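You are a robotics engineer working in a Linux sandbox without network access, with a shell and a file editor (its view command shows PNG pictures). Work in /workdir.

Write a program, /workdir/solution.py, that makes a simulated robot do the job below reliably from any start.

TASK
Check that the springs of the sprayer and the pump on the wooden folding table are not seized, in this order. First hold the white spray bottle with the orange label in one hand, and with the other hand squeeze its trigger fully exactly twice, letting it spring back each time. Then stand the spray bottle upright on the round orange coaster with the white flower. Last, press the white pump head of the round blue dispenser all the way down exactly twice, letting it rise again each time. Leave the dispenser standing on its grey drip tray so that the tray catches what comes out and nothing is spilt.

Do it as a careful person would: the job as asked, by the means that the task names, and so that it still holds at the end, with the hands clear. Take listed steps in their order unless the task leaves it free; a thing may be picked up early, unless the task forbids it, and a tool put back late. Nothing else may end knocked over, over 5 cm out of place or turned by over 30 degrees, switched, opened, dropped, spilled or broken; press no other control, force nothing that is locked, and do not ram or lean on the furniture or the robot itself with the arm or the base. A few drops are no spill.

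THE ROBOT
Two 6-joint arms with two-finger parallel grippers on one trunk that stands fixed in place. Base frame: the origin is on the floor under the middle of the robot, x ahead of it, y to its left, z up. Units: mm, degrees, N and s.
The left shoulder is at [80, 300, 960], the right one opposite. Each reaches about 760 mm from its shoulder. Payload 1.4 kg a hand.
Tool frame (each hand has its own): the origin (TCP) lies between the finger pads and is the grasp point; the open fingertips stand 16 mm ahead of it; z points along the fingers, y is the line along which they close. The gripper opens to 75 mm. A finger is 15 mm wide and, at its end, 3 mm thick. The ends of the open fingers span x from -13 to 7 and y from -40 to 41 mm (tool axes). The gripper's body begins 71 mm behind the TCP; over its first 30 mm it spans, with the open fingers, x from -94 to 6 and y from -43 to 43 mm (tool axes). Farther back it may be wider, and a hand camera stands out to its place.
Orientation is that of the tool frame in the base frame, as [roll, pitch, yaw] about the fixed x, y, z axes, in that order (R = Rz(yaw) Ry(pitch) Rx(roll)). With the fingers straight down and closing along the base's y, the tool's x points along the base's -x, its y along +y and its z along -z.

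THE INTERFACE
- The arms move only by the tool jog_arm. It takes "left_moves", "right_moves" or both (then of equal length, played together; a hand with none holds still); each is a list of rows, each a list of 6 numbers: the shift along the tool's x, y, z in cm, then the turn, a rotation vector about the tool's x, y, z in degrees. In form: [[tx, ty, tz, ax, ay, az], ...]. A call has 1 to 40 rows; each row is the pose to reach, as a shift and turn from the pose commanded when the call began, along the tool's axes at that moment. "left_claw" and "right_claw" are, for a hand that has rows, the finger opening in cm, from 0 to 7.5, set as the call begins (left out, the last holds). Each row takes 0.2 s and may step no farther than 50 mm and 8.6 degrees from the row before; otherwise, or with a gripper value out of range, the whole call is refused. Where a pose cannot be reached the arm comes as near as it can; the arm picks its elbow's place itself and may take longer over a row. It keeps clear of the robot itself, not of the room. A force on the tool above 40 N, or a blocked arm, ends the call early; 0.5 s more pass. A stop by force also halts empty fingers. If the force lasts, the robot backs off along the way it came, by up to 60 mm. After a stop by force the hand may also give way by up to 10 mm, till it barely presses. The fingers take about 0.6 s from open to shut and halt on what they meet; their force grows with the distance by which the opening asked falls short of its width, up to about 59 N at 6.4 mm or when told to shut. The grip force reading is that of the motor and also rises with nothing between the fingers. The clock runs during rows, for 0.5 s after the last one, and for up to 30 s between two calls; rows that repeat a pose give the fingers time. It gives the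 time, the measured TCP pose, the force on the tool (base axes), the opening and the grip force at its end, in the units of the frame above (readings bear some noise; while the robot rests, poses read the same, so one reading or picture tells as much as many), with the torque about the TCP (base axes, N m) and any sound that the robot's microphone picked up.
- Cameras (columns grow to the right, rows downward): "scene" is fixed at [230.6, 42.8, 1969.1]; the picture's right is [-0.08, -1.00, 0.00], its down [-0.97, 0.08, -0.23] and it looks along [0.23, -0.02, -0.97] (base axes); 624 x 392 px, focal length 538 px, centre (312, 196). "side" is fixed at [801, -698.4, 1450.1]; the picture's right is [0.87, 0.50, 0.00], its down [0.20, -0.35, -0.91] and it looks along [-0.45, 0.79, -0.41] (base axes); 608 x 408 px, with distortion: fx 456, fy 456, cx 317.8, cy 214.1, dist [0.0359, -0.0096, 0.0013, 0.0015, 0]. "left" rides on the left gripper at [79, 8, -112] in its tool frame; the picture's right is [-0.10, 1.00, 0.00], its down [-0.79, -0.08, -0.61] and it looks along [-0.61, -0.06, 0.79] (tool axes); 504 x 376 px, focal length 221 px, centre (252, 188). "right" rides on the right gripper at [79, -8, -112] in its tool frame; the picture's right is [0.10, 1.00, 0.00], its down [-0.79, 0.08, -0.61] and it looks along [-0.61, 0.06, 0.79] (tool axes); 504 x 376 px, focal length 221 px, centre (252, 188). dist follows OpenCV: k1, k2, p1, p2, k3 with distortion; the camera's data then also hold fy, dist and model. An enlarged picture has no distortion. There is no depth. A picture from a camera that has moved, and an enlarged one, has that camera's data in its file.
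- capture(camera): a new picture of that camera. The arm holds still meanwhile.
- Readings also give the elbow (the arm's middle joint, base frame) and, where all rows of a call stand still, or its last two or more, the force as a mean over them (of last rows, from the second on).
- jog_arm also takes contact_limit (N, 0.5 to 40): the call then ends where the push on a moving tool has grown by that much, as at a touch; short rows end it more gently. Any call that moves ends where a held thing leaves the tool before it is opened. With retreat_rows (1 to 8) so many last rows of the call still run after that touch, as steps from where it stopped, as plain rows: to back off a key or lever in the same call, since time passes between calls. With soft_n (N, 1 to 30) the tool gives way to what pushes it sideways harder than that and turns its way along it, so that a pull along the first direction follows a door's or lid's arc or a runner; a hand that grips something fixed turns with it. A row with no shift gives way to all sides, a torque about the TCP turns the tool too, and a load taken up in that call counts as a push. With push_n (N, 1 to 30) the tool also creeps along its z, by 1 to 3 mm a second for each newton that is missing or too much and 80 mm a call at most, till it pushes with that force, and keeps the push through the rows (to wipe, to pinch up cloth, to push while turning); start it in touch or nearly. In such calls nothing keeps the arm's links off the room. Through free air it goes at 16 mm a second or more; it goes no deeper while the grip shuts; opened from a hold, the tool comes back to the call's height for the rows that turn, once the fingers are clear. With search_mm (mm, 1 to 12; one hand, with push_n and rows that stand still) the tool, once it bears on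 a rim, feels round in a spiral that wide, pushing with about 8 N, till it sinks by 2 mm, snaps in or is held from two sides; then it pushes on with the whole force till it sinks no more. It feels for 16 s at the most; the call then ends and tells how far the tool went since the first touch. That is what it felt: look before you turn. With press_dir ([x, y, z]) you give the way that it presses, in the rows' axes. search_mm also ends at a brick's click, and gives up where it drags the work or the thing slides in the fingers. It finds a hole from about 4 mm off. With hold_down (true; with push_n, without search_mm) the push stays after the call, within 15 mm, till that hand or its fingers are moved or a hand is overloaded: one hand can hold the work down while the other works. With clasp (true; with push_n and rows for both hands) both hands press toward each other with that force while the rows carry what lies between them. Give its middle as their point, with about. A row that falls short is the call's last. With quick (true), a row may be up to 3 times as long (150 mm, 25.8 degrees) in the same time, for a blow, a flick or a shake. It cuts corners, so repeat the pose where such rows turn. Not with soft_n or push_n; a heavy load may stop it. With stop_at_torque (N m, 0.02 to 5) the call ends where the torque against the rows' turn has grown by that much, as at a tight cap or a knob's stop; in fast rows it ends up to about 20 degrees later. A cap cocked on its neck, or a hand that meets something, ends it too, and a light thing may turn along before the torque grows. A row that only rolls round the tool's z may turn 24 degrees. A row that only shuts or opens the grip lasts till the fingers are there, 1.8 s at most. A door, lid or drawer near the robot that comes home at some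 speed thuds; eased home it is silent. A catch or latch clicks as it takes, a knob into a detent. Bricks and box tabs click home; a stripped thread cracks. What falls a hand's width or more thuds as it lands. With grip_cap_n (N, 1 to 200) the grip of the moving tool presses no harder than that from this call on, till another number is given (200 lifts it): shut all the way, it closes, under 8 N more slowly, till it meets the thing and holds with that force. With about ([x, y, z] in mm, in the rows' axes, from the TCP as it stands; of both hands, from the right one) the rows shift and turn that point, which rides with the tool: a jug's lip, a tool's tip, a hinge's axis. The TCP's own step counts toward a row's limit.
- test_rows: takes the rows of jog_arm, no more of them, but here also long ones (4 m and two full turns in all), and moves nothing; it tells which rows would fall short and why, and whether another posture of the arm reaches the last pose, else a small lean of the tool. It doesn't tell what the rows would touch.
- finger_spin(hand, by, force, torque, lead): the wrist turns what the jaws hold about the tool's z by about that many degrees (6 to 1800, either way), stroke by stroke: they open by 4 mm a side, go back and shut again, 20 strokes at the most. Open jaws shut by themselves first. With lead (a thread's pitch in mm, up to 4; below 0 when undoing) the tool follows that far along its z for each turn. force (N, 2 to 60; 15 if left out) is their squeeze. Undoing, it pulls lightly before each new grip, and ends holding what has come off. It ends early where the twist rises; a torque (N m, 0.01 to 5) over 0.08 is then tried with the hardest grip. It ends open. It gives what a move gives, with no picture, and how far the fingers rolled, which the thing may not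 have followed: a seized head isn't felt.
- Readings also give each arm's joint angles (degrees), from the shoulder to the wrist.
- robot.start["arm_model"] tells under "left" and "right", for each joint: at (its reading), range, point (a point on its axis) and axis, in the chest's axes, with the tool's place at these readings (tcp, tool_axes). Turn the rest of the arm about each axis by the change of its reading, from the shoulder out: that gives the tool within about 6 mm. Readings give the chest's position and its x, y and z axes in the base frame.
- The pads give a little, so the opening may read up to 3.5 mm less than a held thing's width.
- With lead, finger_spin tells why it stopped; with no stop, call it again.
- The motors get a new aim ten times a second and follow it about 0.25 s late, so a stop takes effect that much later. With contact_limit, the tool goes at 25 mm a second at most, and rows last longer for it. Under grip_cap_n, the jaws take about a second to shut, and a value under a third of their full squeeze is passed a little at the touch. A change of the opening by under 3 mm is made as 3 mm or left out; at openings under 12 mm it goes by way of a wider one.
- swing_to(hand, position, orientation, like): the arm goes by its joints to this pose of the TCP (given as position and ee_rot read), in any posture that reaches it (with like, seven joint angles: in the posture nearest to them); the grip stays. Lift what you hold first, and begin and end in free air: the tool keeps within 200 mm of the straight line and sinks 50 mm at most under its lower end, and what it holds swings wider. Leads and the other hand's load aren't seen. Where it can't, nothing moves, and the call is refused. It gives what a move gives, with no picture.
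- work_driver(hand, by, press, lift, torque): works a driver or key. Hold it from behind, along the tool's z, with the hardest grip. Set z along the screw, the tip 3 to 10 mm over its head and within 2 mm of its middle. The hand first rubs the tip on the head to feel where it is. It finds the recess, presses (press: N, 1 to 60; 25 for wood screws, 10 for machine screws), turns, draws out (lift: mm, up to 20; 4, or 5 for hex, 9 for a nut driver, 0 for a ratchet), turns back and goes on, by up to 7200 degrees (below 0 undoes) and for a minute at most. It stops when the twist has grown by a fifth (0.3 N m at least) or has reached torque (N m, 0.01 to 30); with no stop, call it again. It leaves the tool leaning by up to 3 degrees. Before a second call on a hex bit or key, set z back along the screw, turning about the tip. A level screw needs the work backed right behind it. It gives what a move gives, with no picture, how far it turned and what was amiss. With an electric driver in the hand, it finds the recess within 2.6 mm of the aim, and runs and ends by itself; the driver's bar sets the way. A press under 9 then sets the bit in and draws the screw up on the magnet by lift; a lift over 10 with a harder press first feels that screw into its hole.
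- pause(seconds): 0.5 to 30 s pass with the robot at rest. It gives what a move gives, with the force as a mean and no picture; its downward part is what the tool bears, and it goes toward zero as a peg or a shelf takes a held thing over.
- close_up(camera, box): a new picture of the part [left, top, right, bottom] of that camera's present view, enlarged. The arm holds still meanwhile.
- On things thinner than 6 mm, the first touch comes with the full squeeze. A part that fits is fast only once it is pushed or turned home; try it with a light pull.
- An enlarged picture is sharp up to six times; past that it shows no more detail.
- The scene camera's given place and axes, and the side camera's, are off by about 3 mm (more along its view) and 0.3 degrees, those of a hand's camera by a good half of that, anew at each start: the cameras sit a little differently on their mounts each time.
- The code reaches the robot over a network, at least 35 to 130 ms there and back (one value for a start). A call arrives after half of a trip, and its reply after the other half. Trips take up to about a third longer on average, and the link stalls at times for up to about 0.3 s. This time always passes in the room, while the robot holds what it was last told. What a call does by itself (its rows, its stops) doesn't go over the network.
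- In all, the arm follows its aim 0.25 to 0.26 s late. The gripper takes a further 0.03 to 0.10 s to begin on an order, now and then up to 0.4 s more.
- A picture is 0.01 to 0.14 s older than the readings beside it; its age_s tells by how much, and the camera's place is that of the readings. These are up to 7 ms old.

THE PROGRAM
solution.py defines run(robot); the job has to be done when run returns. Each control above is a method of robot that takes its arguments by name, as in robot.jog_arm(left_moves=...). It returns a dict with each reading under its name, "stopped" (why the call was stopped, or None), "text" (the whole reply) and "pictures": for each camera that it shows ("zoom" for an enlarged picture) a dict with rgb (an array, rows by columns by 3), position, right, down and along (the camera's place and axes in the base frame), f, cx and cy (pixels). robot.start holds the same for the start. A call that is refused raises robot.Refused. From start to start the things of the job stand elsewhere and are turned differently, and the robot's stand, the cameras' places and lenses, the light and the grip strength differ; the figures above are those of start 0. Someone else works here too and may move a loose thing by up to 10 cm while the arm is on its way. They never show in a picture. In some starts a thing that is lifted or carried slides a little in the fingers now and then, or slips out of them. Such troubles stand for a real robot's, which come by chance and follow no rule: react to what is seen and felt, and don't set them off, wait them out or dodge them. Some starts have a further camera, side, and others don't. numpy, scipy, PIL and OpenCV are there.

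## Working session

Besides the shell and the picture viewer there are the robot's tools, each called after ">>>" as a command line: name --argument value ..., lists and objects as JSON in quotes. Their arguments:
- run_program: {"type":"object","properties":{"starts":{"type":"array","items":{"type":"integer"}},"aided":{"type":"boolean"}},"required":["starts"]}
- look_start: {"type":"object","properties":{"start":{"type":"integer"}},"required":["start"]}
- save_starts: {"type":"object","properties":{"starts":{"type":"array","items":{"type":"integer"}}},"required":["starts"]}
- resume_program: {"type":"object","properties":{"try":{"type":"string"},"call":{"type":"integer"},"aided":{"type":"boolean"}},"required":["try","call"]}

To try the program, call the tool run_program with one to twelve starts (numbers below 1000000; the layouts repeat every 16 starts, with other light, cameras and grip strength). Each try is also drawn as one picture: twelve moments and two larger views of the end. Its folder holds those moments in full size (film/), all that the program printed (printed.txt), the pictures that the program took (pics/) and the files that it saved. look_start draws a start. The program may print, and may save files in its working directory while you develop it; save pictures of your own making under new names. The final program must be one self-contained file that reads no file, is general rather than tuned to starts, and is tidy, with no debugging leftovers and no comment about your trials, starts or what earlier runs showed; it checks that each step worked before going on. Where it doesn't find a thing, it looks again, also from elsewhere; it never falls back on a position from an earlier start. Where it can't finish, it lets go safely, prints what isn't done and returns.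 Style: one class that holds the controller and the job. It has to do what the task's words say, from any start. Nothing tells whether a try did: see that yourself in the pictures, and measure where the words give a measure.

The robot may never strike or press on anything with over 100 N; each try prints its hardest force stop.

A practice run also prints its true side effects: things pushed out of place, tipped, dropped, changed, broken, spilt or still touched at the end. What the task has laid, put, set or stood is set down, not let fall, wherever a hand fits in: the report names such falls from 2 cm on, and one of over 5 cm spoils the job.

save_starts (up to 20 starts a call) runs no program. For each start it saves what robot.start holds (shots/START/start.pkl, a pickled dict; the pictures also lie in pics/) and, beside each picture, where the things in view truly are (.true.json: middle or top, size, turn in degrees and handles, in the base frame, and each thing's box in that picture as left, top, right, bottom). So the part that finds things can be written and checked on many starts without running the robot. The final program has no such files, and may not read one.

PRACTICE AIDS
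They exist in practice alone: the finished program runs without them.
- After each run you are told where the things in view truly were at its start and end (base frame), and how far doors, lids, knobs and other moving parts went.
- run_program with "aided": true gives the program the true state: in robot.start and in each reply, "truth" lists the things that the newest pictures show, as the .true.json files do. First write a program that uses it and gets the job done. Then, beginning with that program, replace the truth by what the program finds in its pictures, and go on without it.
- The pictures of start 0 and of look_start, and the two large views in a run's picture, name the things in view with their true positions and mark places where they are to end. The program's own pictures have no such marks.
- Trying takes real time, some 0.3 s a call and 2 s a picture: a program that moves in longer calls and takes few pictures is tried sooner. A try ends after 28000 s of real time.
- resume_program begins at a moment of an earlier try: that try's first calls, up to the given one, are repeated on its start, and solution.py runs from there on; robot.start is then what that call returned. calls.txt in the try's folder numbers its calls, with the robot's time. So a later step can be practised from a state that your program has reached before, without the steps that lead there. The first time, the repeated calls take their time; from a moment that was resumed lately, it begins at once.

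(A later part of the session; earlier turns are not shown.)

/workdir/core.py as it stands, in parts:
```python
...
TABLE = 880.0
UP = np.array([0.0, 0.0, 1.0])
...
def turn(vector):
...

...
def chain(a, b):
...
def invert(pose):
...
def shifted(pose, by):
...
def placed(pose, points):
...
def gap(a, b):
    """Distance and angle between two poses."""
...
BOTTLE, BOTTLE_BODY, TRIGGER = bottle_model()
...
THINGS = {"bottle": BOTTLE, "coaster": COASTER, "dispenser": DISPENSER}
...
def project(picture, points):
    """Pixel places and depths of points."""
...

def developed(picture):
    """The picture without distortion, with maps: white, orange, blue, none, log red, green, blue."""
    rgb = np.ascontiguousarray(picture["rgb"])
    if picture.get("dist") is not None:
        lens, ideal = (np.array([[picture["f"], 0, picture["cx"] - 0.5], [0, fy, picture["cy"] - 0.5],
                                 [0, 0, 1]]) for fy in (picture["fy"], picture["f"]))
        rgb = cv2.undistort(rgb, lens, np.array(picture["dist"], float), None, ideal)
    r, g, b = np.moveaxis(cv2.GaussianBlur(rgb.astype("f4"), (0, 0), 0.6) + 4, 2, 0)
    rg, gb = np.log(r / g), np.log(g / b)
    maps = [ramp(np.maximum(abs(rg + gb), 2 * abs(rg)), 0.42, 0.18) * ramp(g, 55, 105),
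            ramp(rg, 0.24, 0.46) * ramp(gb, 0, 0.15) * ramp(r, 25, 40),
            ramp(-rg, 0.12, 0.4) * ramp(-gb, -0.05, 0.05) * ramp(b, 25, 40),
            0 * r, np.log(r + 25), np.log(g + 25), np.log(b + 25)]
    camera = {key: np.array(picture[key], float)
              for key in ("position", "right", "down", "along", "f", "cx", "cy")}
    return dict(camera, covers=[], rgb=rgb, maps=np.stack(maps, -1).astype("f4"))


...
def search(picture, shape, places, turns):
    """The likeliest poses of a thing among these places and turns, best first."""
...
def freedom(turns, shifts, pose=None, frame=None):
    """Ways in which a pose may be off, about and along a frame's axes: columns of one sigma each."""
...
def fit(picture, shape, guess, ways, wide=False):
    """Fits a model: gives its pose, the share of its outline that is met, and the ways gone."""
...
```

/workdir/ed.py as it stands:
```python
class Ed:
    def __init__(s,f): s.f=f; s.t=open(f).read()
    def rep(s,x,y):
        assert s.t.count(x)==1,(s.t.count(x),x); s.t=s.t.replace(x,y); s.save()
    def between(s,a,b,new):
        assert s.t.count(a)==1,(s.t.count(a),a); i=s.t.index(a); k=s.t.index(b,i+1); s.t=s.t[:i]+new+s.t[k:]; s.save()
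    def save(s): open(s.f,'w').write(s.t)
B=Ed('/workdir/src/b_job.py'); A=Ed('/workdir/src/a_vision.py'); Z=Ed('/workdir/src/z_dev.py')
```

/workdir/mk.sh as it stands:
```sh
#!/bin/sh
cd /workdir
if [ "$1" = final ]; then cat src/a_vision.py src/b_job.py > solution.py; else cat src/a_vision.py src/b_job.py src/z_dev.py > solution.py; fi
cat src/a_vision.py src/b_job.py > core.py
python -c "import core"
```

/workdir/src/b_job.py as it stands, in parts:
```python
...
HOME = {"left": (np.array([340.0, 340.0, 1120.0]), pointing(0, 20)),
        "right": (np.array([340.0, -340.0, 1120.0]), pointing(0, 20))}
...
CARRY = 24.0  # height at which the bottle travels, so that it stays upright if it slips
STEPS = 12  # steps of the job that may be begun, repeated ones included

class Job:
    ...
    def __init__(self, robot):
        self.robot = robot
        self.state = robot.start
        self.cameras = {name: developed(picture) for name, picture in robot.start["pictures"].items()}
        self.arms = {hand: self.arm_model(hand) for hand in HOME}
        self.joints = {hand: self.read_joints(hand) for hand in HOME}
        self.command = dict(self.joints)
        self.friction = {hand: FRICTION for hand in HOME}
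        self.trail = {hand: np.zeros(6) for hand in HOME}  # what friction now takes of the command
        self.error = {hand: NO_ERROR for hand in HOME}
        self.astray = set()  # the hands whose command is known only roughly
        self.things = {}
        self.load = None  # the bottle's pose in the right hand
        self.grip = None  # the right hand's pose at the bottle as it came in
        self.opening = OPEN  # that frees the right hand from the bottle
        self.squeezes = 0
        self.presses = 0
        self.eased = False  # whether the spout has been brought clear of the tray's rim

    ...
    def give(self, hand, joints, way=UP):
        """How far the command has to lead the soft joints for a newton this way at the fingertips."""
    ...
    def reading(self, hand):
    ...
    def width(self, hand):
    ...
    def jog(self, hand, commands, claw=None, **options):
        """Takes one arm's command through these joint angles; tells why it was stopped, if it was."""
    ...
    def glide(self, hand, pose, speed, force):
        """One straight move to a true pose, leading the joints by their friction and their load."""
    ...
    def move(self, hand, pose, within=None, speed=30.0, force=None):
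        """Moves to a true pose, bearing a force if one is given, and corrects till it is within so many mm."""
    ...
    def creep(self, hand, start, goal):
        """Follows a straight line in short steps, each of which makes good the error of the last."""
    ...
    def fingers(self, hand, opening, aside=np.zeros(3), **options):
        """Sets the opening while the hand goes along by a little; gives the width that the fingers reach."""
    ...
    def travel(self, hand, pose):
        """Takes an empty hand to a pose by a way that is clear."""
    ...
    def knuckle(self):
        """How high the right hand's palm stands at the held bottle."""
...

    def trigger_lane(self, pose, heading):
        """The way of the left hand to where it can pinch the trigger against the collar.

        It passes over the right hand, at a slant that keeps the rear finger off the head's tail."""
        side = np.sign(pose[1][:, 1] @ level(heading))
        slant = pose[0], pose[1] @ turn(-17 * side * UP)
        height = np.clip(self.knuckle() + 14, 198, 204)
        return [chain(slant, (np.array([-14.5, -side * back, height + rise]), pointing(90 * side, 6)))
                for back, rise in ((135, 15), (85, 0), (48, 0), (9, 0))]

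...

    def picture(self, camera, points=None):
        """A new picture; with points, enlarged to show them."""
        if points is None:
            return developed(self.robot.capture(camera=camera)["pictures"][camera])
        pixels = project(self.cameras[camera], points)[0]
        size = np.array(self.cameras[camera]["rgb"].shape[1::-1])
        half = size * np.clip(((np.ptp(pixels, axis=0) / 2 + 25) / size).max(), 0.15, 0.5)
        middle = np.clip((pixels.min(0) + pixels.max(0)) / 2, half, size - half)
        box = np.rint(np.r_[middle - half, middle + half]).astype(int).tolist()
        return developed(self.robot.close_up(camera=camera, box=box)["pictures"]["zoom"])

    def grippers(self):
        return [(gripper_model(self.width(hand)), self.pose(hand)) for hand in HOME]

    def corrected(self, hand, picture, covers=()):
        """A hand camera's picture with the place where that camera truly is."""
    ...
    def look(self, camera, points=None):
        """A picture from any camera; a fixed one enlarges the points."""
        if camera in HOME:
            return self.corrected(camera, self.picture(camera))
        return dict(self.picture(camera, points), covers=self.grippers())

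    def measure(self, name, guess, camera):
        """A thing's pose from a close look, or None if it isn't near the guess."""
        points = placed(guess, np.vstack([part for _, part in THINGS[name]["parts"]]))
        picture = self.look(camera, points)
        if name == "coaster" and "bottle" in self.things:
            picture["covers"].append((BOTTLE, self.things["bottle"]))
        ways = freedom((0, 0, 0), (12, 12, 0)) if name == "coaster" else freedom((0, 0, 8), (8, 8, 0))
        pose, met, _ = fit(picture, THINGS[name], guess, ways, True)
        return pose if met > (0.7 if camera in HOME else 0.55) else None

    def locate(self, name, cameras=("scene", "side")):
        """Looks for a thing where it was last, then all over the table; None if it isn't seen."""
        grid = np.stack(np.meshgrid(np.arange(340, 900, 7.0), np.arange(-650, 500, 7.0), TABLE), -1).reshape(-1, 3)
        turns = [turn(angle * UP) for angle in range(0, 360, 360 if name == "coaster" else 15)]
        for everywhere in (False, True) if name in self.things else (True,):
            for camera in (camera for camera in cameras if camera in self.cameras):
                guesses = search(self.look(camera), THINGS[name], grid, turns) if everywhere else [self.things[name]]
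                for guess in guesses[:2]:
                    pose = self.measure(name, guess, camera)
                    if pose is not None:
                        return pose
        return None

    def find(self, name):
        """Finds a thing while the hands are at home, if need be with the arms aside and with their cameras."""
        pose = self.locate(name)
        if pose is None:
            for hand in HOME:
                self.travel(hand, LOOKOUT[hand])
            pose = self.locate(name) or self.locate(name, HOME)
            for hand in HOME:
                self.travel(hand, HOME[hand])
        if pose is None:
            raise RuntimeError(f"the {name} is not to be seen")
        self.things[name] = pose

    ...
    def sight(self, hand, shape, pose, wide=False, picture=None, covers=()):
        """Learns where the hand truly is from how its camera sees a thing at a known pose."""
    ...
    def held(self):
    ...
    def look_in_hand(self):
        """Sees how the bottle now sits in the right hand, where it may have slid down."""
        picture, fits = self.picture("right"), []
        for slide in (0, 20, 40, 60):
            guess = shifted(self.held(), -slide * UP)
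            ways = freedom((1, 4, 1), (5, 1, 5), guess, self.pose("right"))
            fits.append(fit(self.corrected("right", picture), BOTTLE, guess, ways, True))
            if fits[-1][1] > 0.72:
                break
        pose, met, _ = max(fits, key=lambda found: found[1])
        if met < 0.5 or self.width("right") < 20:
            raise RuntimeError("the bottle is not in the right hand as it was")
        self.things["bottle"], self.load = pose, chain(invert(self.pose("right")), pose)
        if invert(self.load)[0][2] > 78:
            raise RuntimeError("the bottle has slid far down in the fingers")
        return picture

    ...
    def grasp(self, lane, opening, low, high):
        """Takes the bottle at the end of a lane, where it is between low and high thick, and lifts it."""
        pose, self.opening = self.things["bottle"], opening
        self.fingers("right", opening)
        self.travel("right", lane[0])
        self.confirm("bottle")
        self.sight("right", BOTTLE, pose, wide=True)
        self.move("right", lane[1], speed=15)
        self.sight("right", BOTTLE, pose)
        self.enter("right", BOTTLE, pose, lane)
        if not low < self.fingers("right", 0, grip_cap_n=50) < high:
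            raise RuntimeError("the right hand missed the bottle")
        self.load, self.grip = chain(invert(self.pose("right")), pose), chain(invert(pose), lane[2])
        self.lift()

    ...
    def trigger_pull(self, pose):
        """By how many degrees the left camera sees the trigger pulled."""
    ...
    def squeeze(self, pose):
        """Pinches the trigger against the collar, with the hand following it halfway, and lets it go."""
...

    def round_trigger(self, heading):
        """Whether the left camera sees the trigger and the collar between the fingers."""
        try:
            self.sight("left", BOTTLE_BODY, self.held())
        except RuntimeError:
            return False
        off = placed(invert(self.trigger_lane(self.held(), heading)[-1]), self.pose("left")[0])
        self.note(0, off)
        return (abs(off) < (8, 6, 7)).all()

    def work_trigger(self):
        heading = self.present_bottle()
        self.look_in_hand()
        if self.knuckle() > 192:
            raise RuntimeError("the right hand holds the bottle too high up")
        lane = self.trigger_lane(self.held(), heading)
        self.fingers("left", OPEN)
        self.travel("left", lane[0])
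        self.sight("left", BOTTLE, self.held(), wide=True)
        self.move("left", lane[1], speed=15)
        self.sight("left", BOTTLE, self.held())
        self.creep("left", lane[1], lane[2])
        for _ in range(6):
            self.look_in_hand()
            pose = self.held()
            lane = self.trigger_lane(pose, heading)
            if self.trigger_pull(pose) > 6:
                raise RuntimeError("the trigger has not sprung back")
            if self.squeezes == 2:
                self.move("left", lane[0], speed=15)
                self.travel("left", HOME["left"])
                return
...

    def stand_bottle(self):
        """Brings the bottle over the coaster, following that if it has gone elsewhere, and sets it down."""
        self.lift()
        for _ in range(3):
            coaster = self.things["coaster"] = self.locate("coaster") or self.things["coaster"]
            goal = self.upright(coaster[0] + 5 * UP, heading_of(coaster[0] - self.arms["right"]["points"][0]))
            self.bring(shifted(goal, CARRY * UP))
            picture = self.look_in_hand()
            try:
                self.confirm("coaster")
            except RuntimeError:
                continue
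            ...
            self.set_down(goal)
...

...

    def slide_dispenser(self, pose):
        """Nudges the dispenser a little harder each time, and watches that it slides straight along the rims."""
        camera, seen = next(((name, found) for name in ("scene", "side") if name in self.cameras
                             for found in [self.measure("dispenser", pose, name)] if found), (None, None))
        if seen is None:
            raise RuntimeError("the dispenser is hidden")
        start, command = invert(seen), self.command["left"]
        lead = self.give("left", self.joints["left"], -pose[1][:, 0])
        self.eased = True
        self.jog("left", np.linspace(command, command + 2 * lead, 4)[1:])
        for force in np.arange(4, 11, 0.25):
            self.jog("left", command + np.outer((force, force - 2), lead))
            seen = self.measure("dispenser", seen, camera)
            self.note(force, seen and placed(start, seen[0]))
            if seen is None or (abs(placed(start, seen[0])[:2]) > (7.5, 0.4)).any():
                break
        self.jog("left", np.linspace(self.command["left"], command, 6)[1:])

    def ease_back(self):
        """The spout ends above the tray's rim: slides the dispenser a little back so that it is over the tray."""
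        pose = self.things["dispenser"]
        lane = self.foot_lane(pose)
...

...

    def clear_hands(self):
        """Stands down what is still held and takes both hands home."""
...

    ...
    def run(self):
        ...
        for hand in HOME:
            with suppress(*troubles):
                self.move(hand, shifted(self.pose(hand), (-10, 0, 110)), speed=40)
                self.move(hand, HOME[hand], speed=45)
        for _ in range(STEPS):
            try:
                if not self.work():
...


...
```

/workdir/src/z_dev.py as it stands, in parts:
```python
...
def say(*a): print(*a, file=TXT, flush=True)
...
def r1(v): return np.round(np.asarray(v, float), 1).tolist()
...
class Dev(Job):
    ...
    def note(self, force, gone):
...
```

```bash
cd /workdir && cp -r src src_run031 && cat > e1.py <<'E'
from ed import *
A.rep('''def developed(picture):
    """The picture without distortion, with maps: white, orange, blue, none, log red, green, blue."""
    rgb = np.ascontiguousarray(picture["rgb"])
''','''def exposure(picture):
    """The gain that a dim picture needs."""
    return np.clip(215 / np.percentile(picture["rgb"].max(2), 97), 1, 1.8)


def developed(picture, gain=1.0):
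    """The picture without distortion, with maps: white, orange, blue, none, log red, green, blue."""
    rgb = cv2.convertScaleAbs(np.ascontiguousarray(picture["rgb"]), alpha=gain)
''')
B.rep('STEPS = 12 ','STEPS = 20 ')
B.rep('''        self.cameras = {name: developed(picture) for name, picture in robot.start["pictures"].items()}
''','''        pictures = robot.start["pictures"]
        self.cameras = {name: developed(picture) for name, picture in pictures.items()}
        self.fixed = [name for name in ("scene", "side") if name in pictures]
        self.gains = {name: exposure(pictures[name]) if name in self.fixed else 1.0 for name in pictures}
        self.shifts = {name: np.zeros(3) for name in self.fixed}  # that make these cameras agree
''')
B.rep('''        self.grip = None  # the right hand's pose at the bottle as it came in
''','''        self.grip = None  # the right hand's pose at the bottle as it took hold
''')
B.between('    def picture(self, camera, points=None):','    def grippers(self):','''    def picture(self, camera, points=None):
        """A new picture; with points, enlarged to show them."""
        if points is None:
            return developed(self.robot.capture(camera=camera)["pictures"][camera], self.gains[camera])
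        whole = self.cameras[camera]
        pixels, depth = project(whole, points)
        size, margin = np.array(whole["rgb"].shape[1::-1]), 45 * whole["f"] / depth.mean()
        half = size * np.clip(((np.ptp(pixels, axis=0) / 2 + margin) / size).max(), 1 / 12, 0.5)
        middle = np.clip((pixels.min(0) + pixels.max(0)) / 2, half, size - half)
        box = np.rint(np.r_[middle - half, middle + half]).astype(int).tolist()
        return developed(self.robot.close_up(camera=camera, box=box)["pictures"]["zoom"], self.gains[camera])

''')
B.rep('''        return dict(self.picture(camera, points), covers=self.grippers())
''','''        picture = self.picture(camera, points)
        return dict(picture, position=picture["position"] + self.shifts[camera], covers=self.grippers())
''')
B.rep('''        return pose if met > (0.7 if camera in HOME else 0.55) else None
''','''        return pose if met > (0.55 if camera in self.fixed else 0.7 if name == "bottle" else 0.45) else None
''')
B.between('    def locate(self, name, cameras','    def find(self, name):','''    def locate(self, name, cameras):
        """Looks for a thing where it was last, then all over the table; None if it isn't seen."""
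        grid = np.stack(np.meshgrid(np.arange(340, 810, 7.0), np.arange(-600, 450, 7.0), TABLE), -1).reshape(-1, 3)
        turns = [turn(angle * UP) for angle in range(0, 360, 360 if name == "coaster" else 15)]
        for everywhere in (False, True) if name in self.things else (True,):
            for camera in cameras:
                guesses = search(self.look(camera), THINGS[name], grid, turns) if everywhere else [self.things[name]]
                for guess in guesses[:2]:
                    pose = self.measure(name, guess, camera)
                    if pose is not None:
                        return pose
        return None

    def align_cameras(self):
        """Shifts the side camera so that it sees the bottle where the scene camera does."""
        poses = [self.locate("bottle", [camera]) for camera in self.fixed]
        if len(poses) == 2 and all(poses) and gap(*poses)[0] < 45:
            self.shifts["side"] = poses[0][0] - poses[1][0]

''')
B.rep('''        pose = self.locate(name)
        if pose is None:
            for hand in HOME:''','''        pose = self.locate(name, self.fixed)
        if pose is None:
            for hand in HOME:''')
B.rep("pose = self.locate(name) or self.locate(name, HOME)","pose = self.locate(name, self.fixed) or self.locate(name, HOME)")
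B.rep('''        pose = self.locate(name)
        if pose is not None and max(np.divide(gap(self.things[name], pose), (14, 6))) > 1:
''','''        pose = self.locate(name, self.fixed)
        if pose is not None and gap(self.things[name], pose)[0] > 14:
''')
B.rep('''self.locate("coaster") or self.things''','''self.locate("coaster", self.fixed) or self.things''')
B.between('''        picture, fits = self.picture("right"), []''','''        if met < 0.5 or self.width("right") < 20:''','''        picture, fits = self.picture("right"), []
        for slide, pitch in ((0, 1.5), (10, 4), (26, 4), (42, 4), (60, 4)):
            guess = shifted(chain(self.pose("right"), invert(self.grip)), -slide * UP)
            ways = freedom((2.5, pitch, 2.5), (5, 2.5, 5), guess, self.pose("right"))
            pose, met, _ = fit(self.corrected("right", picture), BOTTLE, guess, ways, True)
            fits.append((met - (0.04 if slide else 0), pose))
            if met > 0.72:
                break
        met, pose = max(fits, key=lambda found: found[0])
''')
B.rep('''        self.load, self.grip = chain(invert(self.pose("right")), pose), chain(invert(pose), lane[2])
''','''        self.grip = chain(invert(pose), self.pose("right"))
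        self.load = invert(self.grip)
''')
B.rep('''    def trigger_lane(self, pose, heading):''','''    def trigger_lane(self, pose, heading, higher=0):''')
B.rep("height = np.clip(self.knuckle() + 14, 198, 204)","height = np.clip(self.knuckle() + 16, 200, 205) + higher")
B.between('    def round_trigger(self, heading):','    def work_trigger(self):','''    def reach_round(self, heading, start, goal):
        """Creeps in unless that pushes the right hand; tells whether trigger and collar are between the fingers."""
        rest = self.reading("right")
        for part in np.linspace(0, 1, 6)[1:]:
            self.glide("left", between(start, goal, part), 5, None)
            if gap(self.reading("right"), rest)[0] > 3:
                return False
        try:
            self.sight("left", BOTTLE_BODY, self.held())
        except RuntimeError:
            return False
        off = placed(invert(self.trigger_lane(self.held(), heading)[-1]), self.pose("left")[0])
        self.note(0, off)
        return (abs(off) < (9, 6, 7)).all()

''')
B.between('''        for _ in range(6):
            self.look_in_hand()''','    def stand_bottle(self):','''        heights = [0, 4, 7, -3, 2, 5]
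        while heights:
            self.look_in_hand()
            pose = self.held()
            lane = self.trigger_lane(pose, heading, heights[0])
            if self.trigger_pull(pose) > 6:
                raise RuntimeError("the trigger has not sprung back")
            if self.squeezes == 2:
                self.move("left", lane[0], speed=15)
                self.travel("left", HOME["left"])
                return
            if self.knuckle() > 194:
                break
            self.move("left", lane[2], 2, speed=5)
            if self.reach_round(heading, lane[2], lane[3]):
                self.squeeze(pose)
                self.creep("left", lane[3], lane[2])
            else:
                heights.pop(0)
                self.move("left", lane[2], speed=5, force=0)
        raise RuntimeError("the left fingers do not get round the trigger")

''')
B.between('    def slide_dispenser(self, pose):','    def ease_back(self):','''    def slide_dispenser(self, pose):
        """Nudges the dispenser a little harder each time, till it has slid far enough or leaves the line of the rims.

        Where no camera can watch it, the hand's own advance tells how far it has gone."""
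        camera, seen = next(((name, found) for name in self.fixed
                             for found in [self.measure("dispenser", pose, name)] if found), (None, None))
        first, command, tips = seen, self.command["left"], []
        lead = self.give("left", self.joints["left"], -pose[1][:, 0])
        self.eased = True
        self.jog("left", np.linspace(command, command + 2 * lead, 4)[1:])
        for force in np.arange(4, 11, 0.25):
            self.jog("left", command + np.outer((force, force - 2), lead))
            tips.append(self.reading("left")[0])
            seen = seen and self.measure("dispenser", seen, camera)
            gone = placed(invert(first), seen[0])[:2] if seen else ((tips[-1] - tips[0]) @ pose[1][:, 0], 0)
            self.note(force, np.r_[gone, (tips[-1] - tips[0]) @ pose[1][:, 0]])
            if (np.abs(gone) > (7.5, 0.4)).any():
                break
        self.jog("left", np.linspace(self.command["left"], command, 6)[1:])

''')
B.rep('''                self.move(hand, HOME[hand], speed=45)
''','''                self.move(hand, HOME[hand], speed=45)
        self.align_cameras()
''')
E
python e1.py && ./mk.sh && grep -n "PUSH" runs/031_start9020/dev.txt | head -30; grep -n "slide_dispenser" runs/031_start9020/dev.txt | grep " L " | cut -c1-140
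```

```text
109:   PUSH 0 [8.03, -0.76, -0.92]
126:   PUSH 0 [3.87, -3.01, -0.76]
147:   PUSH 0 [-1.67, -2.31, -0.95]
221:   PUSH 4.0 [-0.16, 0.03, 0.0]
224:   PUSH 4.25 [-0.23, 0.04, 0.0]
227:   PUSH 4.5 [-0.79, -0.0, 0.0]
230:   PUSH 4.75 [-0.94, 0.02, 0.0]
234:   PUSH 5.0 [-2.4, -0.06, 0.0]
237:   PUSH 5.25 [-4.05, -0.1, 0.0]
240:   PUSH 5.5 [-4.23, -0.14, 0.0]
244:   PUSH 5.75 [-5.91, -0.18, 0.0]
247:   PUSH 6.0 [-8.05, -0.25, 0.0]
218:155 182.8 L slide_dispenser<ease_back [588.9, 81.6, 922.8] h1 t31.8 b0.1 F [3, -3, -2] w 0.0 29.1  
219:156 183.8 L slide_dispenser<ease_back [588.9, 81.8, 922.9] h1 t31.8 b0.0 F [5, -7, -2] w 0.0 28.6  
222:158 185.3 L slide_dispenser<ease_back [588.9, 81.8, 922.6] h1 t31.8 b0.0 F [1, -3, -1] w 0.0 29.1  
225:160 186.7 L slide_dispenser<ease_back [588.5, 82.6, 922.2] h1 t31.8 b-0.1 F [1, -2, 0] w 0.0 29.3  
228:162 188.1 L slide_dispenser<ease_back [588.7, 82.8, 922.5] h1 t31.5 b-0.5 F [3, -4, -3] w 0.0 29.3  
231:164 189.4 L slide_dispenser<ease_back [588.0, 84.3, 922.1] h1 t31.6 b-0.4 F [-1, -2, -2] w 0.0 29.0  
235:166 191.0 L slide_dispenser<ease_back [587.6, 86.3, 922.4] h2 t31.9 b-0.0 F [3, -5, -3] w 0.0 29.2  
238:168 192.5 L slide_dispenser<ease_back [587.6, 86.7, 922.2] h2 t32.0 b0.1 F [5, -6, -2] w 0.0 29.3  
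241:170 193.9 L slide_dispenser<ease_back [586.9, 88.0, 922.3] h2 t32.0 b0.2 F [4, -5, -1] w 0.0 28.8  
245:172 195.3 L slide_dispenser<ease_back [586.0, 90.5, 921.5] h3 t32.2 b0.4 F [-4, 0, -2] w 0.0 28.9  
248:174 197.3 L slide_dispenser<ease_back [588.6, 81.8, 923.8] h1 t31.8 b-0.0 F [-2, 2, -2] w 0.0 28.8  
```

```bash
cd /workdir && cat > e2.py <<'E'
from ed import *
B.rep('''        self.align_cameras()
''','''        with suppress(*troubles):
            self.align_cameras()
''')
Z.rep('''    def clear_hands(self):''','''    def align_cameras(self):
        super().align_cameras(); say('   ALIGN', {k: r1(v) for k, v in self.shifts.items()}, {k: round(float(v), 2) for k, v in self.gains.items()})
    def clear_hands(self):''')
E
python e2.py && ./mk.sh && echo ok
```

```text
ok
```

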